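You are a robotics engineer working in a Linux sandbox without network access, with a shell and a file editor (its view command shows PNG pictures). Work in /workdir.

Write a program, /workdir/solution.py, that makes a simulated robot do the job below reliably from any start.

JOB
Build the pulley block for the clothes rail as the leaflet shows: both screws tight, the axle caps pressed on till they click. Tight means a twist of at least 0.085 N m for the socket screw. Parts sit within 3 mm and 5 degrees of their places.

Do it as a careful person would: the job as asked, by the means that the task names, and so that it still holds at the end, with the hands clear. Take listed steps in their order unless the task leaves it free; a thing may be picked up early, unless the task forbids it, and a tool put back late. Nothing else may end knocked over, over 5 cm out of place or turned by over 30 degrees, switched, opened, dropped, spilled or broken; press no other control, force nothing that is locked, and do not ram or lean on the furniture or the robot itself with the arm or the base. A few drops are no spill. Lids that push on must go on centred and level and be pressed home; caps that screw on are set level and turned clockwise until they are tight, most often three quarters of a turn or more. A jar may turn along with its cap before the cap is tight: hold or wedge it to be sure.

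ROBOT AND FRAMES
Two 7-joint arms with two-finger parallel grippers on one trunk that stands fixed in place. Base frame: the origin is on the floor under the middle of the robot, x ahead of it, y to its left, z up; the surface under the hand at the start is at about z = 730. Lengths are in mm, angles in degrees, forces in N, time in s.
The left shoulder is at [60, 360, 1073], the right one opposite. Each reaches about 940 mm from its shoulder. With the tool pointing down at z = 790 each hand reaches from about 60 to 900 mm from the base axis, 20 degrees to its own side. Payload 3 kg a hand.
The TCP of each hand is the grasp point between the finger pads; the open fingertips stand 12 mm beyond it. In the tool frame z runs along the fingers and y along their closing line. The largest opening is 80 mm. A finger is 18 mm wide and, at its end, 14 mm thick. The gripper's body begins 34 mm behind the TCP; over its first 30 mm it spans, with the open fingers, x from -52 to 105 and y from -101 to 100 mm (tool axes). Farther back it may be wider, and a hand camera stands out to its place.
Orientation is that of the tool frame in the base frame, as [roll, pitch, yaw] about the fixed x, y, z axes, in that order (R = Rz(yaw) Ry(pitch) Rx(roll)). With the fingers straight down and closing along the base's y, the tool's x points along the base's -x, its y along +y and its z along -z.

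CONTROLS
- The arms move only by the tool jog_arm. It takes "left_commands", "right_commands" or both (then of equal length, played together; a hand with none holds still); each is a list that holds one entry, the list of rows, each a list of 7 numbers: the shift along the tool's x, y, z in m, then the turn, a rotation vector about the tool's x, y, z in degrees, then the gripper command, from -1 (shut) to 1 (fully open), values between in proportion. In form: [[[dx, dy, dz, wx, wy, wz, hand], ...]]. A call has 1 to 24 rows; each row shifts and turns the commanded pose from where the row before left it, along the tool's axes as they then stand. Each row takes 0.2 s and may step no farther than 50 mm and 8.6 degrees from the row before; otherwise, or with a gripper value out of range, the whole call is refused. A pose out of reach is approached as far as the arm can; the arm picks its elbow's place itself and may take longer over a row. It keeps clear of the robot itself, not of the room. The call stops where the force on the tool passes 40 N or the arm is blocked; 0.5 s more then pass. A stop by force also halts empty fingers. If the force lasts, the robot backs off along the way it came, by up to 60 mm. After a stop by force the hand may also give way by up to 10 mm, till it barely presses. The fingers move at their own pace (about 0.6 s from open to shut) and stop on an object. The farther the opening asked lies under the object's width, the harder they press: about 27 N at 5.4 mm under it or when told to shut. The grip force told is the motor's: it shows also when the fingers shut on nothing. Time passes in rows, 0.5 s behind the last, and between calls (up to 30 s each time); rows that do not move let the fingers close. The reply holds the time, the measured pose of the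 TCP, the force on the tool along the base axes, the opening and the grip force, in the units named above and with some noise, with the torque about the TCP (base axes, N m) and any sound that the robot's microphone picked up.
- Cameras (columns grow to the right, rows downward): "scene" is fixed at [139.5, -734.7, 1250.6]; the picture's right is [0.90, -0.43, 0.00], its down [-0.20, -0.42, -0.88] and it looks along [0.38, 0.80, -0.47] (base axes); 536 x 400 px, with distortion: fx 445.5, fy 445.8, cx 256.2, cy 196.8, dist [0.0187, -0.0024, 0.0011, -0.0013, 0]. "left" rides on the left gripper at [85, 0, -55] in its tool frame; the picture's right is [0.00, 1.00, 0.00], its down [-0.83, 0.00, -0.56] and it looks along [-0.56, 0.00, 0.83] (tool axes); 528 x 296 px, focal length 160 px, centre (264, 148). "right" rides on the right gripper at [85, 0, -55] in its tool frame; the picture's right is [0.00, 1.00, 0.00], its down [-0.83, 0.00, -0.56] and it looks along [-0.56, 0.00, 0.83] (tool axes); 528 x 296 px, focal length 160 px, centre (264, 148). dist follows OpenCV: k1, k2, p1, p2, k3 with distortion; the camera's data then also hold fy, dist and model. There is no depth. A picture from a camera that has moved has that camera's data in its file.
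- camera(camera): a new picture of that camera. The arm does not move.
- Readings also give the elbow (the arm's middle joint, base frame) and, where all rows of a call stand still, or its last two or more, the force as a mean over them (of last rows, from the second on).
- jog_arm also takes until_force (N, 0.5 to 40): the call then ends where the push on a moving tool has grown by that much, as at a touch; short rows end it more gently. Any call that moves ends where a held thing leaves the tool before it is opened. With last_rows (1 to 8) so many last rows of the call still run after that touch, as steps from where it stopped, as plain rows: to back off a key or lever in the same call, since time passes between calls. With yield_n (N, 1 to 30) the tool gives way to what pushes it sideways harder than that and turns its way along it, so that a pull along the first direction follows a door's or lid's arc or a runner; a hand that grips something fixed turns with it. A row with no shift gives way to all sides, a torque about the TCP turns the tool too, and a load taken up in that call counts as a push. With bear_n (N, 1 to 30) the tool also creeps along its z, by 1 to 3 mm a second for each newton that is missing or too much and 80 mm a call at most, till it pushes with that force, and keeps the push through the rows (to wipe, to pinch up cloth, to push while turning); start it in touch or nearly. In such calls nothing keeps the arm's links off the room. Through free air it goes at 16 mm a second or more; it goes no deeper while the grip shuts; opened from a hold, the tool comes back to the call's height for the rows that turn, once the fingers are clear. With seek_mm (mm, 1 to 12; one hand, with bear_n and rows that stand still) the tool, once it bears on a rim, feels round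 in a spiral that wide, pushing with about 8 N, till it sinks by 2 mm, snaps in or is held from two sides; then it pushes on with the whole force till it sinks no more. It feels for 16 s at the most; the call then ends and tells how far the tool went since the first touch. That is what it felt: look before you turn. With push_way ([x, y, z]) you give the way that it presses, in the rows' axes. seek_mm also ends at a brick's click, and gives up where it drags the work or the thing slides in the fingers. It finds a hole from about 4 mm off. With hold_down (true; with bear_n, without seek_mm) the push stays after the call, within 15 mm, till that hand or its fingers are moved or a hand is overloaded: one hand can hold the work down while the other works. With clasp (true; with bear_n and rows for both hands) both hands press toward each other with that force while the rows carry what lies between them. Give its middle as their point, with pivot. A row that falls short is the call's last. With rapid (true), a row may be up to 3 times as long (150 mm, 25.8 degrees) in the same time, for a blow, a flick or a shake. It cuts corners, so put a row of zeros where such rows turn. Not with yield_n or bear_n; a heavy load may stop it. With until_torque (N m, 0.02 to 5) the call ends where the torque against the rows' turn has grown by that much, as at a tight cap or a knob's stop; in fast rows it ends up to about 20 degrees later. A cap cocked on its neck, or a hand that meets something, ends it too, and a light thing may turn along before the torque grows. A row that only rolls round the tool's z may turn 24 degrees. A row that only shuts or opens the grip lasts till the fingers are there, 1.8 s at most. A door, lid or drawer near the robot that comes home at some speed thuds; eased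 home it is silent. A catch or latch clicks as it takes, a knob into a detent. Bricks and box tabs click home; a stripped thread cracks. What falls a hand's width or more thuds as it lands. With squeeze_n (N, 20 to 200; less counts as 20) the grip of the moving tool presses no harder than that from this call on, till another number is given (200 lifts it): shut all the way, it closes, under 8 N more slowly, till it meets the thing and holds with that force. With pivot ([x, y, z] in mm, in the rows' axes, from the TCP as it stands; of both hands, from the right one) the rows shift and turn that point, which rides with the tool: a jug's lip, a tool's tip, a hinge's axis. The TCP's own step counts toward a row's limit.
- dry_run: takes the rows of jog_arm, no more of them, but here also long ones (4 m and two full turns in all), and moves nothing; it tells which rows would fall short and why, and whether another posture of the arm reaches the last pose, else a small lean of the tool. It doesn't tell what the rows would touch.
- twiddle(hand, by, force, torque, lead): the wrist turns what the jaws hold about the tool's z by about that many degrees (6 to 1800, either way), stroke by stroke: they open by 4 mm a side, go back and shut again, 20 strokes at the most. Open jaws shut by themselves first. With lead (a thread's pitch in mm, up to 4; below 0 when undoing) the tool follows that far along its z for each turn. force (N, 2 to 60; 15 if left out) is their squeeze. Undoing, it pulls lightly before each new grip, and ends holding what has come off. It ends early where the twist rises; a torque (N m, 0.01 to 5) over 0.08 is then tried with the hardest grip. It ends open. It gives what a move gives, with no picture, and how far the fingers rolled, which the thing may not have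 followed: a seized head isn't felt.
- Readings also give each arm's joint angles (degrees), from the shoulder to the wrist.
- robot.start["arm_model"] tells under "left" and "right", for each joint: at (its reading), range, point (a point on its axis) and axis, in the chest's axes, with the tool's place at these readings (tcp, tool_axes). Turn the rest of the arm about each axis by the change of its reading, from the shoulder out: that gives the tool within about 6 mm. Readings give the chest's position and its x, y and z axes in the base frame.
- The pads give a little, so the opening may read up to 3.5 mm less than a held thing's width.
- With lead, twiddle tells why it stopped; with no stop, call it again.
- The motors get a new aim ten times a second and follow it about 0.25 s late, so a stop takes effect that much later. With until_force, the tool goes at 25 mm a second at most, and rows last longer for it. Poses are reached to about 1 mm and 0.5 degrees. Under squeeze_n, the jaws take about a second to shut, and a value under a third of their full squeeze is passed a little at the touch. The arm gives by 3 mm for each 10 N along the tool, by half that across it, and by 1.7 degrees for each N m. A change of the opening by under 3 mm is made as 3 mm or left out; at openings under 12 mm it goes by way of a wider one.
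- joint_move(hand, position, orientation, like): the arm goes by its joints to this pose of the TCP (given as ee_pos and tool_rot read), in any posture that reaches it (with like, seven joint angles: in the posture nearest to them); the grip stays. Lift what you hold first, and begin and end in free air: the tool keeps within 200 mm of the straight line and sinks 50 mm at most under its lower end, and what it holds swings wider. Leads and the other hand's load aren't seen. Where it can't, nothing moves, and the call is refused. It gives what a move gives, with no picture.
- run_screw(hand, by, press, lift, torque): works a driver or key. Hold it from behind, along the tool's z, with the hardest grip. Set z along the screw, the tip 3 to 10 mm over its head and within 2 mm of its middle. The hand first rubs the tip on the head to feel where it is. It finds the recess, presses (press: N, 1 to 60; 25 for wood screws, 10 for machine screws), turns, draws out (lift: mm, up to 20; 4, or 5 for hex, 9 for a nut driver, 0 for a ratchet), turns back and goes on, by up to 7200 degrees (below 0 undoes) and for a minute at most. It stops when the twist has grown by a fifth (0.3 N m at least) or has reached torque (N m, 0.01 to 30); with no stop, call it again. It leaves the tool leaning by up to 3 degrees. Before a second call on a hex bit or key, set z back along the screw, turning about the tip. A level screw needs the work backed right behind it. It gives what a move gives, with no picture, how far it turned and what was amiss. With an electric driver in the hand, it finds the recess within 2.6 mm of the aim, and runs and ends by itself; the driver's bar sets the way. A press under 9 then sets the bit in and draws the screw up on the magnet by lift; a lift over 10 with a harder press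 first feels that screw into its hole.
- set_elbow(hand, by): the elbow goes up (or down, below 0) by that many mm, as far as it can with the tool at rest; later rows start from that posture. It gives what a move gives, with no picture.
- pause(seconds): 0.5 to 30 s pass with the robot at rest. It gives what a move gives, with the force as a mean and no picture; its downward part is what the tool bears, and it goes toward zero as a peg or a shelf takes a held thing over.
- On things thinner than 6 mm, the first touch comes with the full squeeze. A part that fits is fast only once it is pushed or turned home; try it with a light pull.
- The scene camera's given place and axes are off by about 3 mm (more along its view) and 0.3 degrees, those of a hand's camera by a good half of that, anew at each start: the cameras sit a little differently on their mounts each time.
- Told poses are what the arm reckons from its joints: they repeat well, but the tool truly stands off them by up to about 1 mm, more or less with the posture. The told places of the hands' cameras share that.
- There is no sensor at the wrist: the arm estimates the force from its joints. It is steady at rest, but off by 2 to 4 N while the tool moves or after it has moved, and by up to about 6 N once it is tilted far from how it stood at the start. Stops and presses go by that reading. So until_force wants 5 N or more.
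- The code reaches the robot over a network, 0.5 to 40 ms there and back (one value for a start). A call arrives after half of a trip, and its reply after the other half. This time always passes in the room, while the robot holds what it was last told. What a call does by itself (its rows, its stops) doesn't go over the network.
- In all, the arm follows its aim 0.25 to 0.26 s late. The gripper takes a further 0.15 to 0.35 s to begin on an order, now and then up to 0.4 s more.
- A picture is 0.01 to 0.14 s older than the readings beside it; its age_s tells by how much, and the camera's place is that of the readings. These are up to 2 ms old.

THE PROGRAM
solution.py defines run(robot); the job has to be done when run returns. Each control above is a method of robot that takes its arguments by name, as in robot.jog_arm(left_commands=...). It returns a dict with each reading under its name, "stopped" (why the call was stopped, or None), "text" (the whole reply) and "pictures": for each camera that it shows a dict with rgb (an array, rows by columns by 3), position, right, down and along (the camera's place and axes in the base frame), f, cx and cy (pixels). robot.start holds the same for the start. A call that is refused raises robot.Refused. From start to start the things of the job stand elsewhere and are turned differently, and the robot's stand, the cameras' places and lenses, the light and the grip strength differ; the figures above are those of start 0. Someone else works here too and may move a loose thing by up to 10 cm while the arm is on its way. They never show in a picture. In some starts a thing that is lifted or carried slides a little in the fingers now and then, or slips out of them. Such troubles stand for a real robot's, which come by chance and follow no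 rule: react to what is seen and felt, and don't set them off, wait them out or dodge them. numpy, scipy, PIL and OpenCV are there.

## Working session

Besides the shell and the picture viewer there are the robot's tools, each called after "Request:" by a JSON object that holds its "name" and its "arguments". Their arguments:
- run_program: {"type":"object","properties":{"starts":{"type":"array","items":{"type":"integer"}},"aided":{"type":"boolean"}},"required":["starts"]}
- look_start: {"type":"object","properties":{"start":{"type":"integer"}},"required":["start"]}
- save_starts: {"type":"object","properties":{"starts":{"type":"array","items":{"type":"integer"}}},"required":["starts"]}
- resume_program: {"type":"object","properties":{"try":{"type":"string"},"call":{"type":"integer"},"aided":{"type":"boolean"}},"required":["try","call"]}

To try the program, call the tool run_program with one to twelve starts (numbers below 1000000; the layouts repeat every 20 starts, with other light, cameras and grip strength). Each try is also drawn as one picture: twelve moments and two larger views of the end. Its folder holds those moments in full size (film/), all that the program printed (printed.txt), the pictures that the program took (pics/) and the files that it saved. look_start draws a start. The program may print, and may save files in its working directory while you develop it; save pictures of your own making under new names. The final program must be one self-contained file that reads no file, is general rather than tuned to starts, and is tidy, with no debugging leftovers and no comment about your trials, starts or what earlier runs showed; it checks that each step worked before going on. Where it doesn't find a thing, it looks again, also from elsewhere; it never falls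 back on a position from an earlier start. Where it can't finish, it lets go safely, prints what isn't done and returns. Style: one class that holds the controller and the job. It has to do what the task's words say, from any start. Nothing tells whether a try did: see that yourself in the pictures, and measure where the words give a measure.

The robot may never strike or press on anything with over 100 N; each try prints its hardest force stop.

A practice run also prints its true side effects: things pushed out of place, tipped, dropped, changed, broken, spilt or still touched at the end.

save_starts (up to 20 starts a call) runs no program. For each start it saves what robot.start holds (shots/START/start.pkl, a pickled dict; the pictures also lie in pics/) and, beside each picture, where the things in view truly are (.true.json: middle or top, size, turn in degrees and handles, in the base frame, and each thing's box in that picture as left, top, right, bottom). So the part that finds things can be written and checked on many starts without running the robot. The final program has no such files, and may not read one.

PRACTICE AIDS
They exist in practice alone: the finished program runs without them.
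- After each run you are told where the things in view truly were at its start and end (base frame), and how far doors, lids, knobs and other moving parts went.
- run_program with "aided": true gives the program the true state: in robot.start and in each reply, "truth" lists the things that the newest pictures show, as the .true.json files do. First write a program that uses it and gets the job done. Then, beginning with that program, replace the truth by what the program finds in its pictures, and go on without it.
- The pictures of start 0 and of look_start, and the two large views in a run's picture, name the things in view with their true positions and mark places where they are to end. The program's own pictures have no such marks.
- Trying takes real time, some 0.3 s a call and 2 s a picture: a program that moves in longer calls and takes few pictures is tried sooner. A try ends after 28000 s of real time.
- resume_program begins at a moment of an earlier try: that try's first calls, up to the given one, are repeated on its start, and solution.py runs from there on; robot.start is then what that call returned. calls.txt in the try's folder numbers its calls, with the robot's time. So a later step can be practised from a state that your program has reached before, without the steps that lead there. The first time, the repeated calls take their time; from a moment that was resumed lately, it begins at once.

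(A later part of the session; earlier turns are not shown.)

```bash
cd /workdir/dev; cat p1.py
```

```text
"""Builds the pulley block for the clothes rail. Lengths are in mm and angles in degrees."""
import itertools
from types import SimpleNamespace as Record

import cv2
import numpy as np
from scipy.ndimage import distance_transform_edt, maximum_filter1d
from scipy.spatial.distance import cdist
from scipy.spatial.transform import Rotation


TABLE, BOARD = 730, 742


def pose(position=(0, 0, 0), yaw=0, pitch=0, roll=0):
    matrix = np.eye(4)
    matrix[:3, :3] = Rotation.from_euler('xyz', [roll, pitch, yaw], degrees=True).as_matrix()
    matrix[:3, 3] = position
    return matrix


def carry(matrix, points):
    return np.asarray(points, float) @ matrix[:3, :3].T + matrix[:3, 3]


def nudged(matrix, change):
    """Shift a pose (mm) and turn it about its own origin (degrees), in the outer frame's axes."""
    result = matrix.copy()
    result[:3, :3] = Rotation.from_rotvec(change[3:6], degrees=True).as_matrix() @ matrix[:3, :3]
    result[:3, 3] += change[:3]
    return result


def offset(start, end):
    """The change by which one pose is nudged into another."""
    turn = Rotation.from_matrix(end[:3, :3] @ start[:3, :3].T).as_rotvec(degrees=True)
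    return np.r_[end[:3, 3] - start[:3, 3], turn]


def slab(x, y, z, radius=0):
    """An upright prism with rounded corners, given by its spans."""
    return (np.mean(x), np.mean(y), np.ptp(x) / 2, np.ptp(y) / 2, radius, *z)


def disc(radius, z, x=0, y=0):
    return (x, y, radius, radius, radius, *z)


def prism_distance(prisms, points, longer=0):
    x, y, half_x, half_y, radius, low, high = prisms.T
    dx = np.abs(points[..., 0, None] - x) - half_x + radius
    dy = np.abs(points[..., 1, None] - y) - half_y + radius
    side = np.hypot(np.maximum(dx, 0), np.maximum(dy, 0)) + np.minimum(np.maximum(dx, dy), 0) - radius
    end = np.maximum(low - points[..., 2, None], points[..., 2, None] - high) - longer
    return (np.hypot(np.maximum(side, 0), np.maximum(end, 0)) + np.minimum(np.maximum(side, end), 0)).min(-1)


def distance(body, points):
    """Signed distance of points, in the body's own frame, from its surface."""
    outside = prism_distance(body.solids, points)
    if len(body.holes):
        return np.maximum(outside, -prism_distance(body.holes, points, longer=0.5))
    return outside


def outline(prism, spacing):
    """Points round a prism's foot and the directions of its rim there."""
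    x, y, half_x, half_y, radius, low, _ = prism
    angles = np.radians([np.linspace(a, a + 90, 13) for a in (0, 90, 180, 270)])
    corners = np.array([[1, 1], [-1, 1], [-1, -1], [1, -1]]) * [half_x - radius, half_y - radius]
    path = (corners[:, None] + radius * np.stack([np.cos(angles), np.sin(angles)], -1)).reshape(-1, 2)
    path = np.vstack([path, path[:1]]) + [x, y]
    length = np.r_[0, np.cumsum(np.linalg.norm(np.diff(path, axis=0), axis=1))]
    count = max(12, int(length[-1] / spacing))
    marks = (np.arange(count) + 0.5) * length[-1] / count
    behind, ahead = (np.stack([np.interp(marks + d, length, path[:, 0]), np.interp(marks + d, length, path[:, 1]),
                               np.full(count, low)], -1) for d in (-0.2, 0.2))
    return (behind + ahead) / 2, (ahead - behind) * length[-1] / count / 0.4


def shape(solids, holes=(), spacing=1.5, **facts):
    """A body of upright prisms with prisms cut out of it, and points along all their rims."""
    body = Record(solids=np.array(solids, float), holes=np.array(holes, float).reshape(-1, 7), spacing=spacing, **facts)
    body.outlines = [(prism, *outline(prism, spacing)) for prism in [*body.solids, *body.holes]]
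    body.rims = np.vstack([points + [0, 0, lift] for prism, points, _ in body.outlines for lift in (0, prism[6] - prism[5])])
    body.steps = np.vstack([steps for _, _, steps in body.outlines for _ in range(2)])
    on_surface = np.abs(distance(body, body.rims)) < 0.2
    body.rims, body.steps = body.rims[on_surface], body.steps[on_surface]
    body.radius = np.linalg.norm(body.rims, axis=1).max()
    return body


def visible_edges(body, to_camera):
    """The rims and upright contours of a body that a camera can see: points and steps along them."""
    eye = np.linalg.inv(to_camera)[:3, 3]
    points, steps = [body.rims], [body.steps]
    for x, y, half_x, half_y, radius, low, high in body.solids:
        corners = np.array([[1, 1], [-1, 1], [-1, -1], [1, -1]]) * [half_x - radius, half_y - radius] + [x, y]
        if radius:
            rays = eye[:2] - corners
            gaps = np.maximum(np.linalg.norm(rays, axis=1), radius)
            angles = np.arctan2(rays[:, 1], rays[:, 0]) + np.outer([1, -1], np.arccos(radius / gaps))
            corners = np.unique((corners + radius * np.stack([np.cos(angles), np.sin(angles)], -1)).reshape(-1, 2), axis=0)
        count = max(1, round((high - low) / body.spacing))
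        heights = low + (np.arange(count) + 0.5) * (high - low) / count
        lines = np.array([[*corner, z] for corner in corners for z in heights])
        lines = lines[np.abs(distance(body, lines)) < 0.05]
        points.append(lines)
        steps.append(np.tile([0, 0, (high - low) / count], (len(lines), 1)))
    points, steps = np.vstack(points), np.vstack(steps)
    rays = eye - points
    rays /= np.linalg.norm(rays, axis=1, keepdims=True)
    marks = np.r_[0.6, np.arange(1.5, min(2 * body.radius, 45), 1.5)]
    seen = distance(body, points[:, None] + rays[:, None] * marks[:, None]).min(1) > -0.1
    return points[seen], steps[seen]


def pixels(view, points):
    """Where points in the camera's frame lie in the picture."""
    return points[..., :2] / np.maximum(points[..., 2:], 1) * view.focal + view.centre


def sample(image, spots):
    flat = spots.reshape(-1, spots.shape[-2], 2).astype(np.float32)
    values = cv2.remap(image, flat, None, cv2.INTER_LINEAR, borderMode=cv2.BORDER_CONSTANT)
    return values.reshape(spots.shape[:-1] + image.shape[2:])


def heights_at(terrain, points):
    rows = np.clip(np.rint(points[..., 0]).astype(int), 0, terrain.shape[0] - 1)
    columns = np.clip(np.rint(points[..., 1]).astype(int) + terrain.shape[1] // 2, 0, terrain.shape[1] - 1)
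    return terrain[rows, columns]


def prism_corners(prism):
    foot = outline(prism, 3)[0]
    return np.vstack([foot, foot + [0, 0, prism[6] - prism[5]]])


def stamp(terrain, body, place):
    """Raise the terrain, a map of heights with a cell for each square millimetre, to cover a body."""
    for prism in body.solids:
        points = carry(place, prism_corners(prism))
        cells = np.rint(points[:, 1::-1] + [terrain.shape[1] // 2, 0]).astype(np.int32)
        low, high = np.clip([cells.min(0), cells.max(0) + 1], [[0], [1]], np.array(terrain.shape[::-1]) - [[1], [0]])
        patch = terrain[low[1]:high[1], low[0]:high[0]]
        cover = cv2.fillConvexPoly(np.zeros_like(patch), cv2.convexHull((cells - low).astype(np.int32)), points[:, 2].max())
        np.maximum(patch, cover, out=patch)


def hide(mask, view, points):
    """Blank the part of a picture that some points in the base frame enclose."""
    spots = pixels(view, carry(np.linalg.inv(view.camera), points))
    cv2.fillConvexPoly(mask, cv2.convexHull(np.clip(np.rint(spots), -4000, 4000).astype(np.int32)), 0)


def hide_body(mask, view, body, place, margin):
    for prism in body.solids:
        hide(mask, view, carry(place, prism_corners(prism + margin * np.array([0, 0, 1, 1, 1, -1, 1]))))


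def drawn_edges(view, body, to_camera, terrain=None):
    """Visible edge points of a body with their pixels, normals and weights in the picture."""
    points, steps = visible_edges(body, to_camera)
    spots = pixels(view, carry(to_camera, points))
    along = pixels(view, carry(to_camera, points + steps)) - spots
    lengths = np.linalg.norm(along, axis=1) + 1e-6
    normals = along[:, ::-1] * [1, -1] / lengths[:, None]
    overlap = np.exp(-0.5 * cdist(spots, spots, 'sqeuclidean') / 1.2 ** 2) * (normals @ normals.T) ** 2 @ lengths
    weights = lengths / np.maximum(1, overlap / 3)
    if terrain is not None:
        world = carry(view.camera @ to_camera, points)
        rays = world[:, None] + (view.camera[:3, 3] - world)[:, None] * np.linspace(0.005, 0.6, 50)[:, None]
        weights = weights * (heights_at(terrain, rays) < rays[..., 2] + 2).all(1)
    return Record(points=points, spots=spots, normals=normals, weights=weights)


def ramp(values, low, high):
    return np.clip((values - low) / (high - low), 0, 1)


def colour_maps(view, board_colour):
    """How much each pixel looks like each of the parts' materials, judged against the board."""
    logs = np.log(view.image + 6) - board_colour
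    red, blue = logs[..., 0] - logs[..., 1], logs[..., 2] - logs[..., 1]
    window = int(np.clip(75 * view.focal / (view.camera[2, 3] - TABLE), 20, 100)) * 2 + 1
    around = np.log(cv2.medianBlur(view.image.astype(np.uint8), window) + 6.0) - board_colour
    bright = logs[..., 1] - around[..., 1]
    neutral = ramp(np.abs(red - blue), 0.4, 0.2) * ramp(np.abs(red + blue - 0.1), 0.3, 0.2)
    unlike = np.linalg.norm(logs - around - bright[..., None], axis=2)
    maps = {'red': ramp(red + blue, 0.25, 0.45) * ramp(red, 0.3, 0.5),
            'blue': ramp(blue, 0.14, 0.28),
            'yellow': np.maximum(ramp(red + blue, -0.05, -0.25), ramp(bright, 0.5, 0.8) * ramp(red + blue, 0.06, 0)),
            'white': ramp(bright, 0.15, 0.4) * neutral,
            'black': ramp(bright, -0.15, -0.45) * neutral,
            'steel': np.maximum(ramp(np.abs(bright), 0.1, 0.3), ramp(unlike, 0.05, 0.12)) * neutral,
            'wood': ramp(bright, 0.1, 0.3) * ramp(red - blue, 0.15, 0.25)}
    return {name: values.astype(np.float32) for name, values in maps.items()}


def edge_support(views, body, place, shifts=np.zeros((1, 3)), reach=1.0, terrain=None):
    """For each shift of a body, the share of its edges in view that the pictures show, and their length."""
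    shown, length = np.zeros(len(shifts)), np.zeros(len(shifts))
    for view in views:
        to_view = np.linalg.inv(view.camera)
        edges = drawn_edges(view, body, to_view @ place, terrain)
        spots = pixels(view, carry(to_view, carry(place, edges.points) + shifts[:, None]))
        sides = spots + reach * edges.normals, spots - reach * edges.normals
        first, second = (sample(view.image, side) for side in sides)
        contrast = (((first - second) / (first + second + 20)) ** 2).sum(-1)
        support = contrast / (contrast + 0.12 ** 2 * reach)
        if view.colours:
            support *= 0.5 + 0.5 * np.maximum(*(sample(view.colours[body.colour], side) for side in sides))
        weights = edges.weights * (sample(view.clear, spots) > 0.99)
        shown += (support * weights).sum(1)
        length += weights.sum(1)
    return shown / (length + 10), length


def fit_edges(pairs, relative, spread, widths=(2.0, 1.0, 0.7), terrain=None):
    """Find the parameters under which the bodies' edges lie on the pictures' edges.

    pairs: (view, body); relative(parameters): each body's pose in its camera; spread: how far
    each parameter may be off; widths: the search range of each round, in pixels.
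    """
    spread = np.asarray(spread, float)
    free = np.flatnonzero(spread)
    found = np.zeros(len(spread))
    for width in widths:
        offsets = np.arange(-3 * width - 1, 3 * width + 1.01, 0.25)
        moved = [relative(found + 0.01 * spread[k] * np.eye(len(spread))[k]) for k in free]
        slopes, profiles, weights = [], [], []
        for index, ((view, body), to_camera) in enumerate(zip(pairs, relative(found))):
            edges = drawn_edges(view, body, to_camera, terrain)
            slopes.append(np.stack([((pixels(view, carry(poses[index], edges.points)) - edges.spots) * edges.normals).sum(1)
                                    for poses in moved], 1) * 100)
            colours = sample(view.image, edges.spots[:, None] + edges.normals[:, None] * offsets[:, None])
            rises = (colours[:, 4:] - colours[:, :-4]) / (colours.mean(1, keepdims=True) + 10)
            profiles.append(np.linalg.norm(rises, axis=2))
            weights.append(edges.weights * (sample(view.clear, edges.spots) > 0.99))
        slopes, profiles, weights = np.vstack(slopes), np.vstack(profiles), np.concatenate(weights)
        offsets, before = offsets[2:-2], found[free] / spread[free]
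        change = np.zeros(len(free))
        for _ in range(12):
            near = np.exp(-0.5 * ((offsets - (slopes @ change)[:, None]) / width) ** 2)
            votes = (profiles / 0.12) ** 4 * near + 1e-9
            targets = votes @ offsets / votes.sum(1)
            strength = (profiles * near).max(1)
            trust = weights * strength ** 2 / (strength ** 2 + 0.15 ** 2)
            trust = trust / (1 + ((targets - slopes @ change) / width) ** 2) / width ** 2 * 0.2
            change = np.linalg.solve((slopes.T * trust) @ slopes + np.eye(len(free)), slopes.T @ (trust * targets) - before)
        found[free] += change * spread[free]
    return found


def lean_of(place):
    """The angle between a pose's z axis and the vertical."""
    return np.degrees(np.arccos(np.clip(place[2, 2], -1, 1)))


def grid(span, step):
    marks = np.arange(-(span // step), span // step + 1) * step
    return np.array([(x, y, 0.0) for x in marks for y in marks])


def settle_on_edges(views, body, place, spread, terrain):
    """Refine a pose; gives it with the share and the length of its edges that the pictures show."""
    spread = [*spread[:5], 0 if body.round and lean_of(place) % 180 < 1 else spread[5]]
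    change = fit_edges([(view, body) for view in views],
                       lambda change: [np.linalg.inv(view.camera) @ nudged(place, change) for view in views],
                       spread, terrain=terrain)
    place = nudged(place, change)
    share, length = edge_support(views, body, place, terrain=terrain)
    return Record(body=body, place=place, middle=carry(place, body.middle), share=share[0],
                  merit=(share[0] - 0.3) * length[0] ** 0.5, seat=None, level=not spread[3])


def confirm(views, body, place, terrain, span=3):
    """Find a body within a few millimetres of a pose that it is expected to have."""
    shifts = grid(span, 1)
    best = shifts[np.argmax(edge_support(views, body, place, shifts, terrain=terrain)[0])]
    return settle_on_edges(views, body, nudged(place, [*best, 0, 0, 0]), [2, 2, 0.5, 0, 0, 3], terrain)


def recognise(views, body, near, terrain, span, axis=None):
    """Find how a body rests near a point: standing, lying, upside down or leaning on something. Its axis may be known."""
    rests, leans = body.rests, body.leans
    if axis is not None:
        along = pose(yaw=np.degrees(np.arctan2(axis[1], axis[0])), pitch=np.degrees(np.arccos(axis[2])))
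        rests, leans = [rest for rest in rests if abs(rest[:3, 2] @ axis) > 0.97], [along, along @ pose(pitch=180)]
    ground = cv2.erode(terrain, np.ones((5, 5)))
    uneven = np.ptp(heights_at(terrain, near + grid(body.radius + 3, 3))) > 3
    step = np.mean([np.linalg.norm(view.camera[:3, 3] - near) / view.focal for view in views]) * 1.5
    shifts, guesses = grid(span, step), []
    for stable, attitude in [(True, a) for a in rests] + [(False, a) for a in leans if uneven or not rests]:
        rims, places = carry(attitude, body.rims), near - carry(attitude, body.middle) + shifts
        places[:, 2] = (heights_at(ground, rims[::2] + places[:, None]) - rims[::2, 2]).max(1)
        place = nudged(attitude, [*np.median(places, 0), 0, 0, 0])
        share, length = edge_support(views, body, place, places - place[:3, 3], reach=1.8)
        merits = (share - 0.3) * length ** 0.5
        guesses.append((merits.max(), stable, nudged(attitude, [*places[np.argmax(merits)], 0, 0, 0])))
    guesses.sort(key=lambda guess: -guess[0])
    fits = [settle_on_edges(views, body, place, [3, 3, 0.5, 0, 0, 8], terrain)
            for _, _, place in [guess for guess in guesses if guess[1]][:4]]
    for _, _, place in [guess for guess in guesses if not guess[1]][:4]:
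        fit = settle_on_edges(views, body, place, [3, 3, 3, 8, 8, 8], terrain)
        fit.merit *= 0.92
        if all(abs(lean_of(fit.place) - lean_of(rest)) > 8 for rest in rests):
            fits.append(fit)
    fits.sort(key=lambda fit: -fit.merit)
    fits[0].rivals = fits[1:]  # DEV
    return fits[0]


def fit_held(view, body, tool, hold):
    """How a thing sits in the fingers, from a picture: it may have slid down between the pads and tilted."""
    pads, slides = tool @ pose((0, 0, 5)), np.r_[0, np.arange(2.5, 12.5, 0.5)]
    shares, lengths = edge_support([view], body, tool @ hold, np.outer(slides, [0, 0, -1]))
    slide = slides[np.argmax(shares * (lengths + 10) / (lengths[0] + 10) + 0.05 * (slides == 0))]
    guess = np.linalg.inv(pads) @ raised(tool @ hold, -slide)
    change = fit_edges([(view, body)], lambda change: [np.linalg.inv(view.camera) @ pads @ nudged(np.eye(4), change) @ guess],
                       [0.7, 0.7, 0.5, 2, 2, 0] if slide else [0.7, 0.7, 0, 0, 0, 0], (2, 1.4, 1, 0.7))
    return np.linalg.inv(tool) @ pads @ nudged(np.eye(4), change) @ guess


def fit_tip(view, body, tool, hold, slack):
    """How a thin rod sits in the fingers, from where a picture shows its tip.

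    The rod is told by being unlike its background, as its highlight would pass for an edge. A swing
    toward or away from the camera is harder to see than one across, and counts only beyond a slack angle.
    """
    logs = np.log(view.image + 6) - np.log(cv2.medianBlur(np.uint8(view.image), 15) + 6.0)
    bright = logs.mean(2)
    unlike = np.float32(np.tanh(np.hypot(np.linalg.norm(logs - bright[..., None], axis=2) / 0.12, bright / 0.5)))
    to_camera, (radius, end) = np.linalg.inv(view.camera) @ tool, body.tip
    pivot, tip = carry(hold, [(0, 0, body.grip), (0, 0, end)])
    ways = np.array([np.cross(hold[:3, 2], [0, 1, 0]), [0, 1, 0]])
    swings = np.mgrid[-9:10:0.2, -4:4:0.2].reshape(2, -1).T
    around = np.mgrid[-6:6.1:0.5, -6:6.1:0.5].reshape(2, -1).T
    outside = np.hypot(around[:, 0], 1.3 * np.minimum(around[:, 1], 0)) - radius * view.focal / carry(to_camera, tip)[2]
    pattern = -outside * np.exp(-0.5 * (outside / 1.2) ** 2) * np.where(around[:, 1] > 0, 0.4, 1)
    pattern /= np.where(pattern > 0, pattern[pattern > 0].sum(), -pattern[pattern < 0].sum())
    likeness = sample(unlike, pixels(view, carry(to_camera, tip + swings @ ways))[:, None] + around) @ pattern
    swing = swings[np.argmax(likeness - 0.001 * (swings ** 2).sum(1))]
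    fit_tip.last = swing, likeness.max()  # DEV
    angles = np.degrees(swing / (body.grip - end))
    turn = np.cross(angles * (np.abs(angles) > [slack, 0.95]) @ ways, hold[:3, 2])
    return nudged(pose(pivot), [0, 0, 0, *turn]) @ pose(-pivot) @ hold


def news_in(view, earlier):
    """How much each pixel of a picture differs from an earlier one that was taken from about the same place."""
    rows, columns = np.indices(view.clear.shape)
    rays = np.dstack([(np.dstack([columns, rows]) - view.centre) / view.focal, np.ones(rows.shape)])
    spots = pixels(earlier, carry(np.linalg.inv(earlier.camera) @ view.camera, 230 * rays))
    now, before, window = np.log(view.image + 6), np.log(sample(earlier.image, spots) + 6), np.ones((3, 3))
    now -= cv2.medianBlur(np.uint8(np.clip(128 + 100 * (now - before), 0, 255)), 41) / np.float32(100) - 1.28
    change = np.maximum(now - cv2.dilate(before, window), cv2.erode(before, window) - now).max(2)
    return ramp(change, 0.04, 0.14) * view.clear * sample(earlier.clear, spots)


def favour_news(view, earlier):
    """Play down the colours in a picture wherever an earlier one showed the same."""
    news = cv2.dilate(news_in(view, earlier), np.ones((3, 3)))
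    view.colours = {name: colour * (0.25 + 0.75 * news) for name, colour in view.colours.items()}


def trace_rod(views, earlier, near, terrain, chance):
    """The middle and the axis of a short rod that some pictures show and earlier ones do not, by a random search."""
    news = [cv2.GaussianBlur(news_in(*pair), (0, 0), 1.2) for pair in zip(views, earlier)]
    ground = cv2.erode(terrain, np.ones((3, 3)))

    def votes(points):
        return sum(sample(change, pixels(view, carry(np.linalg.inv(view.camera), points))) for view, change in zip(views, news))

    cells = np.stack([near + grid(260, 3)] * 3)
    cells[..., 2] = heights_at(ground, cells) + [[4], [13], [23]]
    cells = cells.reshape(-1, 3)[np.argsort(-votes(cells).ravel())[:150]]
    rods = np.hstack([cells.repeat(150, 0), chance.normal(size=(22500, 3))])
    for scatter in 4, 3, 2, 1.5, 1, 0.6, 0.3, 0:
        rods[:, 3:] /= np.linalg.norm(rods[:, 3:], axis=1, keepdims=True)
        axes = rods[:, None, :3] + rods[:, None, 3:] * np.linspace(-22, 22, 15)[:, None]
        gaps = (axes[..., 2] - heights_at(ground, axes)).min(1) - 1 - 4 * np.hypot(rods[:, 3], rods[:, 4])
        scores = votes(axes).mean(1) - 0.1 * np.maximum(np.abs(gaps) - 1.5, 0)
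        rods = rods[np.argsort(-scores)[:150]].repeat(30, 0)
        rods += scatter * chance.normal(size=rods.shape) * [1, 1, 1, 0.05, 0.05, 0.05]
    trace_rod.last = news, scores.max()  # DEV
    return rods[0, :3], rods[0, 3:]


def colour_peaks(views, body, area, known, count):
    """The cells of an area (rows by columns of base points, 3 mm apart) most like a body in colour."""
    total, seen = np.zeros(area.shape[:2], np.float32), np.zeros(area.shape[:2], np.float32)
    for view in views:
        colour = view.colours[body.colour].copy()
        for other in known:
            if other.body.colour == body.colour:
                hide_body(colour, view, other.body, other.place, 2.5)
        spots = pixels(view, carry(np.linalg.inv(view.camera), area))
        weight = sample(view.clear, spots) / (((area - view.camera[:3, 3]) ** 2).sum(-1) / 300 ** 2)
        total += sample(colour, spots) * weight
        seen += weight
    likeness = total / (seen + 0.05) * (area[..., 2] < 800)
    size = min(body.radius, 25) / 3
    likeness = cv2.GaussianBlur(likeness, (0, 0), 0.55 * size) - 0.5 * cv2.GaussianBlur(likeness, (0, 0), 1.5 * size)
    peaks = []
    while len(peaks) < count and likeness.max() > 0.06:
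        peaks.append(area[np.unravel_index(np.argmax(likeness), likeness.shape)])
        likeness[np.linalg.norm(area - peaks[-1], axis=2) < 1.3 * body.radius] = 0
    return peaks


def best_views(views, point):
    """The pictures in the order of how well they show a point."""
    def drawback(view):
        spot = pixels(view, carry(np.linalg.inv(view.camera), [point]))
        return np.linalg.norm(view.camera[:3, 3] - point) + 1000 * (sample(view.clear, spot)[0] < 0.9)
    return sorted(views, key=drawback)


def hand_view(shot, tool, width, mount, board_colour):
    """A hand camera's picture with the camera's pose and a mask of what the fingers leave clear."""
    told = pose(shot['position'])
    told[:3, :3] = Rotation.from_matrix(np.stack([shot['right'], shot['down'], shot['along']], 1)).as_matrix()
    view = Record(image=cv2.GaussianBlur(np.float32(shot['rgb']), (0, 0), 0.6), focal=shot['f'],
                  centre=np.array([shot['cx'], shot['cy']]) - 0.5, tool=tool, told=told, camera=told @ mount, colours=None)
    view.clear = np.zeros(view.image.shape[:2], np.float32)
    view.clear[2:-16, 2:-2] = 1
    for side in 1, -1:
        finger = [[x, side * (width / 2 + y), z] for x in (-11, 11) for y, z in ((-1, 13), (17, 13), (-1, -36), (30, -36))]
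        hide(view.clear, view, carry(tool, finger))
    if board_colour is not None:
        view.colours = colour_maps(view, board_colour)
    return view


def colour_of(views, points):
    """The median hue that the pictures show at some points, as logarithms against green."""
    logs = []
    for view in views:
        spots = pixels(view, carry(np.linalg.inv(view.camera), points))
        logs.append(np.log(sample(view.image, spots) + 6)[sample(view.clear, spots) > 0.99])
    logs = np.vstack(logs)
    return np.median(logs - logs[:, 1:2], 0)
```

```bash
cd /workdir/dev; cat p_shapes.py p_hand.py p_bench.py; cat devlog.py; cat lg.sh dr.sh ed.py
```

```text
def attitudes(leans, step=20, turn=360):
    return [pose(yaw=yaw, pitch=lean) for lean in leans for yaw in (range(0, turn, step) if lean % 180 else [0])]


def part(name, colour, solids, holes, **facts):
    """A thing that the robot handles.

    rests and leans: how it may lie on level and on uneven ground; grip: the height on its axis at which
    it is held; width: what the fingers span there; spins: the yaws of the hand on it; turns: the yaws in
    which it fits; stands: whether it keeps upright by itself; two_ended: whether either end may be up;
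    tip: the radius and the height of a thin end; clear: the share of its edges that a good picture shows;
    play: how far from its seat it may seem to be.
    """
    usual = dict(middle=(0, 0, 0), round=True, spins=range(0, 360, 15), turns=range(0, 360, 15), stands=True, two_ended=False, tip=None,
                 clear=0.42, play=2.5)
    return shape(solids, holes, name=name, colour=colour, **{**usual, **facts})


def sheave(name, colour, radius):
    return part(name, colour, [disc(radius, (5.7, 7.5)), disc(radius, (-7.5, -5.7)), disc(radius - 6, (-5.7, 5.7))],
                [disc(8.2, (-7.5, 7.5))], rests=attitudes([0]) + attitudes([90], 15, 180), leans=attitudes([15, 30, 48], 30),
                grip=1.5, width=2 * radius, two_ended=True)


PLATE = slab((-26, 26), (-87, 91), (-6, 6), 14)
AXLE_HOLES = [disc(5.2, (-6, 6), y=25), disc(5.2, (-6, 6), y=-25)]
LOWER_CHEEK = part('lower cheek', 'black', [PLATE],
                   AXLE_HOLES + [disc(3, (-6, 2), y=71), disc(3, (-6, 2), y=-65), disc(10.5, (2, 6), y=-65),
                                 slab((-15.3, 15.3), (55.3, 87.5), (2, 6))], spacing=2, round=False)
UPPER_CHEEK = part('upper cheek', 'wood', [PLATE], AXLE_HOLES + [disc(3.3, (-6, 6), y=71), disc(3.3, (-6, 6), y=-65)],
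                   rests=[pose(yaw=yaw) for yaw in range(-88, 89, 4)],
                   leans=[pose((0, 0, 0), yaw, *tilt) for yaw in range(-48, 49, 6) for size in (-30, -12, 12, 30) for tilt in ((size, 0), (0, size))],
                   spacing=2, round=False, grip=-2, width=52, spins=(90, 270), turns=[0])
AXLE = part('axle', 'steel', [disc(5, (-22, 22)), disc(4, (-23, 23))], [], rests=attitudes([0, 90], 10, 180), leans=attitudes([40, 55, 72], 15),
            grip=10, width=10, stands=False, two_ended=True)
SCREW = part('socket screw', 'steel', [disc(3, (-23, 17)), disc(5, (17, 23))], [disc(2.6, (19, 23))],
             rests=attitudes([0, 87, 180], 10), leans=attitudes([40, 55, 70, 105, 120, 135], 15), grip=19.3, width=10, stands=False,
             tip=(3, -22), clear=0.33, play=4.5)
BUSH = part('flanged bush', 'yellow', [disc(12, (-8.75, -6.75)), disc(8, (-6.75, 8.75))], [disc(5.2, (-8.75, 8.75))],
            rests=attitudes([0, 104, 180]), leans=attitudes([20, 40, 75, 140], 30), grip=2.25, width=16)
LARGE_SHEAVE = sheave('large sheave', 'white', 25)
SMALL_SHEAVE = sheave('small sheave', 'red', 20)
SPACER = part('spacer', 'blue', [disc(9.8, (-11, 11))], [disc(3.3, (-11, 11))], rests=attitudes([0]) + attitudes([90], 15, 180),
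              leans=attitudes([25, 60], 30), grip=5, width=19.6, two_ended=True)
CAP = part('axle cap', 'black', [disc(9.3, (-6.5, 4.5)), disc(8, (4.5, 6.5))], [disc(5, (-6.5, 3))],
           rests=attitudes([0, 90, 180]), leans=attitudes([30, 60, 120, 150], 30), grip=2, width=18.6)
EYE = part('hanging eye', 'blue', [slab((-15, 15), (-15, 15), (-11, 11)), disc(15, (-3.5, 3.5), y=32.5)],
           [disc(3.3, (-11, 11)), disc(8, (-3.5, 3.5), y=32.5)],
           rests=[pose(yaw=yaw, pitch=pitch) for yaw in range(0, 360, 15) for pitch in (0, 90)],
           leans=[pose(yaw=yaw, roll=roll) for yaw in range(0, 360, 15) for roll in (-17, 20)],
           middle=(0, 11, 0), round=False, grip=6, width=30, spins=range(0, 360, 90), turns=[0])
DRIVER = part('hex screwdriver', 'yellow', [disc(13.2, (-26.5, 35)), disc(10.8, (35, 40)), disc(2.2, (-98, -26.5))], [],
              rests=attitudes([86], 10), leans=attitudes([60, 72, 100, 112], 10), grip=10, width=27, spins=np.arange(22.5, 360, 45),
              stands=False, tip=(2.4, -96.3), play=8)
DRIVER_TIP = (0, 0, -98)

# The bench's frame has its origin on the floor under the middle between the lower cheek's axle holes.
FIXTURES = Record(solids=np.array(
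    [slab((-215, 155), (-289, 291), (TABLE, BOARD)),
     slab((-39, 39), (-45, 46), (BOARD, 748)), slab((-9, 9), (-96, 100), (BOARD, 748)), slab((82, 114), (-72, 75), (BOARD, 752)),
     slab((-95, -10), (153, 179), (BOARD, 762)), slab((-45, 35), (-177, -151), (BOARD, 762)), slab((50, 80), (-269, -239), (BOARD, 790))]
    + [slab((178 + (z - TABLE) / 2, 330), (-340, 340), (z, z + 5)) for z in range(TABLE, 995, 5)]))
CHEEKS = [(LOWER_CHEEK, (0, 0, 748)), (UPPER_CHEEK, (98, 0, 758))]
RACKED = [(AXLE, (-25, 166, 769)), (AXLE, (-80, 166, 769)), (SCREW, (-30, -164, 769)), (SCREW, (20, -164, 769)), (DRIVER, (65, -254, 844))]
LOOSE = [EYE, LARGE_SHEAVE, SMALL_SHEAVE, SPACER, BUSH, BUSH, CAP, CAP]
STACK = [(AXLE, (0, 25, 769)), (AXLE, (0, -25, 769)), (BUSH, (0, 25, 762.75)), (BUSH, (0, -25, 762.75)),
         (LARGE_SHEAVE, (0, 25, 763.5)), (SMALL_SHEAVE, (0, -25, 763.5)), (EYE, (0, 71, 761)), (SPACER, (0, -65, 761))]
COVER_SEAT = (0, 0, 778)
SCREW_SEATS = [(0, 71, 772.5), (0, -65, 772.5)]
CAP_SEATS = [(0, 25, 792), (0, -25, 792)]
TIGHT_HEAD = 790
SIDES = {'left': 1, 'right': -1}
SHOULDERS = {'left': (60, 360), 'right': (60, -360)}
DOWN = np.diag([-1.0, 1, -1, 1])
CAMERA_IN_HAND = (85, 0, -55)
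FINGERTIP = 12


def tool_pose(position, yaw=0, pitch=0, roll=0):
    """The pose of a hand. Without turns it points down with its camera toward the robot; pitch raises the camera."""
    return pose(position, yaw, pitch, roll) @ DOWN


def raised(place, height):
    return nudged(place, [0, 0, height, 0, 0, 0])


def hop(count):
    """A small step aside for a repeated try; the steps fill a growing disc."""
    return 0.65 * count ** 0.5 * np.array([np.cos(2.4 * count), np.sin(2.4 * count), 0, 0, 0, 0])


def reach_to(hand, point):
    return np.hypot(*(point[:2] - SHOULDERS[hand]))


def easy_yaw(hand, point):
    """The yaw at a point that leaves the wrist in the middle of its range."""
    x, y = point[:2] - SHOULDERS[hand]
    return np.degrees(np.arctan2(y, x)) - 45 * SIDES[hand]


def tool_angles(hand, tool):
    """Yaw, pitch and roll of a hand, the yaw counted on through the wrist's range."""
    axes = tool @ DOWN
    yaw, pitch, roll = np.degrees(np.arctan2([axes[1, 0], -axes[2, 0], axes[2, 1]], [axes[0, 0], np.hypot(*axes[:2, 0]), axes[2, 2]]))
    easy = easy_yaw(hand, tool[:3, 3])
    return np.array([easy + (yaw - easy + 180) % 360 - 180, pitch, roll])


def box_points(x, y, z, spacing):
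    axes = [np.linspace(low, high, int(np.ceil((high - low) / spacing)) + 1) for low, high in (x, y, z)]
    points = np.stack(np.meshgrid(*axes), -1).reshape(-1, 3)
    return points[((points == points.min(0)) | (points == points.max(0))).any(1)]


GRIPPER = np.vstack([box_points((-25, 25), (-104, 104), (-110, -32), 9), box_points((-54, -20), (-27, 27), (-82, -42), 8),
                     box_points((20, 108), (-20, 20), (-102, -46), 8), box_points((-36, 36), (-94, 94), (-152, -106), 12),
                     *(outline(disc(radius, (z, z)), 12)[0] for radius, z in
                       [(48, -98), (48, -125), (48, -150), (48, -175), (110, -190), (110, -230), (110, -270)])])


def hand_points(shut, opened):
    """Points all over a hand whose fingers travel between two openings."""
    finger = np.vstack([box_points((-9, 9), (shut / 2, opened / 2 + 14), (-10, 12), 4),
                        box_points((-11, 11), (shut / 2, opened / 2 + 26), (-34, -10), 6)])
    return np.vstack([GRIPPER, finger, finger * [1, -1, 1]])


def clearance(terrain, points, place):
    """How far the points of something at a pose are above the terrain."""
    points = carry(place, points)
    return (points[:, 2] - heights_at(terrain, points)).min()


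def widened(terrain, margin):
    return cv2.dilate(terrain, np.ones((2 * margin + 1, 2 * margin + 1)))


def room_on(free):
    """For each cell of a terrain, how far it is from the nearest one that is not free."""
    return distance_transform_edt(free[::4, ::4]).repeat(4, 0).repeat(4, 1) * 4
def match_bench(view):
    """The bench's frame, from the dark and the light cheek side by side in a picture; None if they are not in it."""
    xs, ys = np.meshgrid(np.arange(250, 900, 2.0), np.arange(-450, 450, 2.0), indexing='ij')
    area = np.stack([xs, ys, 0 * xs + 759], -1)
    spots = pixels(view, carry(np.linalg.inv(view.camera), area))
    plan, clear = np.log(sample(view.image.mean(2), spots) + 6), sample(view.clear, spots) > 0.99
    plan[~clear] = np.median(plan[clear])
    plan -= cv2.blur(plan, (41, 41))
    window, matches = grid(110, 2).reshape(111, 111, 3), []
    for yaw in range(-45, 46, 3):
        local = carry(pose(yaw=-yaw), window) + [49, 0, 0]
        masks = [np.float32(distance(body, local - [*home[:2], 0]) < 0) for body, home in CHEEKS]
        dark, light = (cv2.filter2D(np.clip(plan, -0.3, 0.3), -1, mask / mask.sum()) for mask in masks)
        _, score, _, (column, row) = cv2.minMaxLoc(np.minimum(-dark, light))
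        matches.append((score, pose([*area[row, column, :2], 0], yaw) @ pose((-49, 0, 0))))
    frame = max(matches, key=lambda match: match[0])[1]
    frame = nudged(frame, fit_edges([(view, body) for body, _ in CHEEKS],
                                    lambda change: [np.linalg.inv(view.camera) @ nudged(frame, change) @ pose(home) for _, home in CHEEKS],
                                    [5, 5, 0, 0, 0, 3], (3, 2, 1)))
    share = min(edge_support([view], body, frame @ pose(home))[0][0] for body, home in CHEEKS)
    match_bench.score = share  # DEV
    return frame if share > 0.48 else None


def fit_mount(views, frame):
    """How a camera is off its told pose, and the bench's frame, from pictures of the cheeks."""
    def poses(values):
        return [nudged(frame, [*values[6:8], 0, 0, 0, values[8]]) @ pose(CHEEKS[0][1]),
                nudged(frame, [*values[9:12], 0, 0, values[12]]) @ pose(CHEEKS[1][1])]

    def relative(values):
        return [np.linalg.inv(view.told @ nudged(np.eye(4), values[:6])) @ place for view in views for place in poses(values)]

    values = fit_edges([(view, body) for view in views for body, _ in CHEEKS], relative,
                       [2, 2, 2, 0.2, 0.2, 0.2, 3, 3, 1, 3, 3, 0.1, 1], (3, 2, 1, 0.7, 0.7))
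    return nudged(np.eye(4), values[:6]), raised(poses(values)[0], -CHEEKS[0][1][2])
import pickle as _pickle, time as _time, traceback as _tb


def _install_logging():
    L = open('log.txt', 'w', buffering=1)
    S = Record(n=0, truth={}, b=None, pics=[], crops=[], depth=0, t0=_time.process_time())
    np.set_printoptions(suppress=True, precision=1, linewidth=200)
    def log(*a): print('%4d %6.1f' % (S.n, S.b.reading['clock']), *a, file=L)
    def things(r):
        T = r.get('truth')
        return [] if T is None else T['things'] if isinstance(T, dict) else T
    def truth_of(name, p):
        c = [t for t in S.truth.values() if t['name'] == name]
        if not c: return ''
        t = min(c, key=lambda t: np.linalg.norm(np.array(t['centre']) - p))
        return 'truth-est %s tilt %d yaw %d' % (np.array(t['centre']) - p, t['tilt'], t['yaw'])
    def centre(body, place): return carry(place, {'hanging eye': (0, 16.25, 0), 'hex screwdriver': (0, 0, -29), 'upper cheek': (0, 2, 0), 'lower cheek': (0, 2, 0)}.get(body.name, (0, 0, 0)))
    class Spy:
        def __init__(s, r): s.r = r; s.start = r.start; s.Refused = r.Refused
        def __getattr__(s, name):
            def call(**kw):
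                S.n += 1
                if S.b.reading['clock'] > LIMIT: raise TimeoutError('dev limit')
                r = getattr(s.r, name)(**kw); b = S.b; h = b.hand
                if things(r): S.truth = dict(enumerate(things(r)))
                extra = ' | '.join(l for l in r['text'].split('\n') if not l.startswith(('left_', 'right_', 'chest', 'clock', 'truth')) and 'joints allow' not in l)
                if name == 'jog_arm':
                    b.reading = r; held = ''
                    if b.held: held = 'HELD ' + truth_of(b.held.thing.body.name, centre(b.held.thing.body, b.tool() @ b.held.hold))
                    log('  jog', h[0], len(kw[h + '_commands'][0]), {k: v for k, v in kw.items() if 'comm' not in k} or '', np.array(r[h + '_ee_pos']), tool_angles(h, b.tool()),
                        'F', r[h + '_contact_force'], 'Mz', r[h + '_moment'][2], 'w', r[h + '_width'], held, extra[:110])
                elif name == 'camera':
                    S.pics.append(dict(n=S.n, hand=h, tool=b.tool(), width=b.read('width'), mount=b.mount[h], colour=b.board_colour.get(h), truth=things(r),
                                       shot={k: v for k, v in r['pictures'][h].items() if k != 'rgb'}, frame=b.frames.get(h),
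                                       held=b.held and (b.held.thing.body.name, b.held.hold), things=[(t.body.name, t.place) for t in b.things]))
                    log('  pic', len(S.pics) - 1, h)
                else: log('  ' + name, {k: v for k, v in r.items() if k not in ('text', 'truth', 'pictures')}, r['text'][:300])
                return r
            return call
    def crop(views, fit, title):
        for view in views[-3:]:
            e = drawn_edges(view, fit.body, np.linalg.inv(view.camera) @ fit.place)
            if not len(e.spots): continue
            c = (e.spots.max(0) + e.spots.min(0)) / 2; k = min(4, 150 / (np.ptp(e.spots, axis=0).max() + 12))
            M = np.float32([[-k, 0, 80 + k * c[0]], [0, -k, 80 + k * c[1]]])
            im = (255 * np.clip(cv2.warpAffine(view.image, M, (160, 160), flags=cv2.INTER_CUBIC) / 255, 0, 1) ** 0.65).astype(np.uint8)
            for u in (e.spots @ M[:, :2].T + M[:, 2])[::2]:
                if 0 <= u[0] < 159 and 0 <= u[1] < 159: im[int(u[1] + .5), int(u[0] + .5)] = (255, 0, 255)
            cv2.putText(im, '%d %s %.2f' % (S.n, title, fit.share), (1, 11), 0, .38, (0, 255, 255), 1)
            S.crops.append(im)
    def wrap_fit(name):
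        f = globals()[name]
        def g(views, body, *a, **k):
            t = _time.process_time(); fit = f(views, body, *a, **k); p = centre(body, fit.place)
            log('   ', name, len(views), body.name, p, 'moved', (fit.place - a[0])[:3, 3] if name == 'confirm' else '', 'lean %.0f share %.2f merit %.1f' % (lean_of(fit.place), fit.share, fit.merit),
                [(round(lean_of(g.place)), round(float(g.merit), 1)) for g in getattr(fit, 'rivals', [])[:3]] or '', truth_of(body.name, p), '%.1fs' % (_time.process_time() - t))
            if fit.share > .3 or name == 'confirm': crop(views if name != 'confirm' or len(views) < 3 else [], fit, name[:3])
            return fit
        globals()[name] = g
    wrap_fit('confirm'); wrap_fit('recognise')
    def wrap(name, after=None):
        f = getattr(PulleyBuilder, name)
        def g(b, *a, **k):
            log(name.upper(), b.hand, *[getattr(x, 'name', None) or getattr(getattr(x, 'body', None), 'name', None) or (x if isinstance(x, (tuple, str)) else '') for x in a])
            try: r = f(b, *a, **k)
            except Exception as e:
                if not getattr(e, 'seen', 0): log('SNAG', repr(e)); e.seen = 1
                raise
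            if after: after(b, r, *a)
            return r
        setattr(PulleyBuilder, name, g)
    for name in ('fit', 'run_in', 'tighten', 'return_driver', 'press', 'find', 'insert', 'set_down', 'check_seated', 'spot_loose_parts', 'cover', 'search', 'drag', 'overlook'): wrap(name)
    def wrap_held():
        f = fit_held
        def g(view, body, tool, hold):
            H = f(view, body, tool, hold); P = tool @ H; tip = [0, 0, body.solids[:, 5].min()]; sh = edge_support([view], body, P)[0][0]
            log('    sight', body.name, 'tip', (carry(P, tip) - carry(tool @ hold, tip)), 'lean %.1f share %.2f' % (lean_of(P), sh), truth_of(body.name, centre(body, P)))
            crop([view], Record(body=body, place=P, share=sh), 'held'); return H
        globals()['fit_held'] = g
        f2 = fit_tip
        def g2(view, body, tool, hold, slack):
            H = f2(view, body, tool, hold, slack); P = tool @ H
            log('    tip', body.name, g2.last[0], '%.2f' % g2.last[1], 'slack', slack, 'lean %.1f' % lean_of(P), truth_of(body.name, centre(body, P)))
            crop([view], Record(body=body, place=P, share=g2.last[1]), 'tip'); return H
        globals()['fit_tip'] = g2
    wrap_held()
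    def wrap_trace():
        f = trace_rod
        def g(*a):
            p, ax = f(*a); log('    trace', p, 'lean %.0f yaw %.0f score %.2f' % (np.degrees(np.arccos(abs(ax[2]))), np.degrees(np.arctan2(ax[1], ax[0])), g.last[1]), truth_of('axle', p), truth_of('socket screw', p)); return p, ax
        globals()['trace_rod'] = g
    wrap_trace()
    wrap('sight', lambda b, r, target, *a, **k: log('    host', offset(target, r)[[0, 1, 5]]))
    wrap('take', lambda b, r, thing, ways, views: log('  ways', len(ways), ways and ('cost %.0f' % ways[0].cost, tool_angles(b.hand, ways[0].tool), tool_angles(b.hand, ways[0].target @ np.linalg.inv(ways[0].hold)), 'lean %.0f' % lean_of(ways[0].target))))
    wrap('calibrate', lambda b, r: log('  mount', b.mount[b.hand][:3, 3], 'frame', b.frame()[:2, 3], '%.2f' % np.degrees(b.frame()[1, 0]), truth_of('lower cheek', carry(b.frame(), (0, 2, 748))), 'score', match_bench.score))
    def run(robot):
        b = S.b = PulleyBuilder(Spy(robot)); b.log = log; b.S = S
        try: MAIN(b)
        except Exception: log(_tb.format_exc()); print(_tb.format_exc()[-300:])
        finally:
            log('END cpu %.0f' % (_time.process_time() - S.t0))
            _pickle.dump(S.pics, open('pics.pkl', 'wb'))
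            for k in range(0, len(S.crops), 60):
                c = S.crops[k:k + 60]; c += [c[0] * 0] * (-len(c) % 10)
                cv2.imwrite('crops%d.jpg' % (k // 60), np.vstack([np.hstack(c[i:i + 10]) for i in range(0, len(c), 10)])[..., ::-1])
    globals()['run'] = run


LIMIT = 1500
PulleyBuilder.ATTEMPTS = 7
def MAIN(b): b.build()


_install_logging()
#!/bin/bash
# lg.sh RUN FROM TO
awk -v a=$2 -v b=$3 '$1>=a && $1<=b' /workdir/runs/$1/log.txt | grep -v -E "  pic |dry_run" | sed -e "s/[a-z]* joints allow[^]]*\]//; s/{'bear_n': 8}/B/; s/{'until_force': \([0-9]*\)}/U\1/; s/HELD truth-est/H/; s/truth-est/T/; s/  */ /g; s/jog //; s/stopped in row.*/STOP/; s/ Mz [-0-9.]* / /; s/array//g; s/ lean 0 / /; s/ [0-9.]*s$//; s/\[ /[/g" | cut -c1-${4:-170}
#!/bin/bash
# dr.sh RUN NAME LINES : log after the drop of NAME
n=$(grep -E "DROP $2|$2 slipped" /workdir/runs/$1/log.txt | head -1 | awk '{print $1}')
/workdir/dev/lg.sh $1 $n 9999 400 | grep -E "recognise|confirm|SNAG|ways|DRAG|SEARCH|SET_DOWN|INSERT" | sed -e "s/$2//; s/moved \[[^]]*\]//; s/moved//; s/\[(.*)\] T/T/; s/RuntimeError//; s/recognise/rec/; s/confirm/con/; s/share //; s/merit //; s/  */ /g" | cut -d' ' -f2,4- | awk '!(/^[0-9]+ rec/ && / 0\.[0-2][0-9] -?[0-9]/)' | cut -c1-110 | head -${3:-12}
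def sub(path, old, new):
    s=open(path).read(); assert s.count(old)==1,(path,old,s.count(old)); open(path,'w').write(s.replace(old,new))
def between(path,a,b,new):
    s=open(path).read(); i=s.index(a); j=s.index(b,i); open(path,'w').write(s[:i]+new+s[j:])
```

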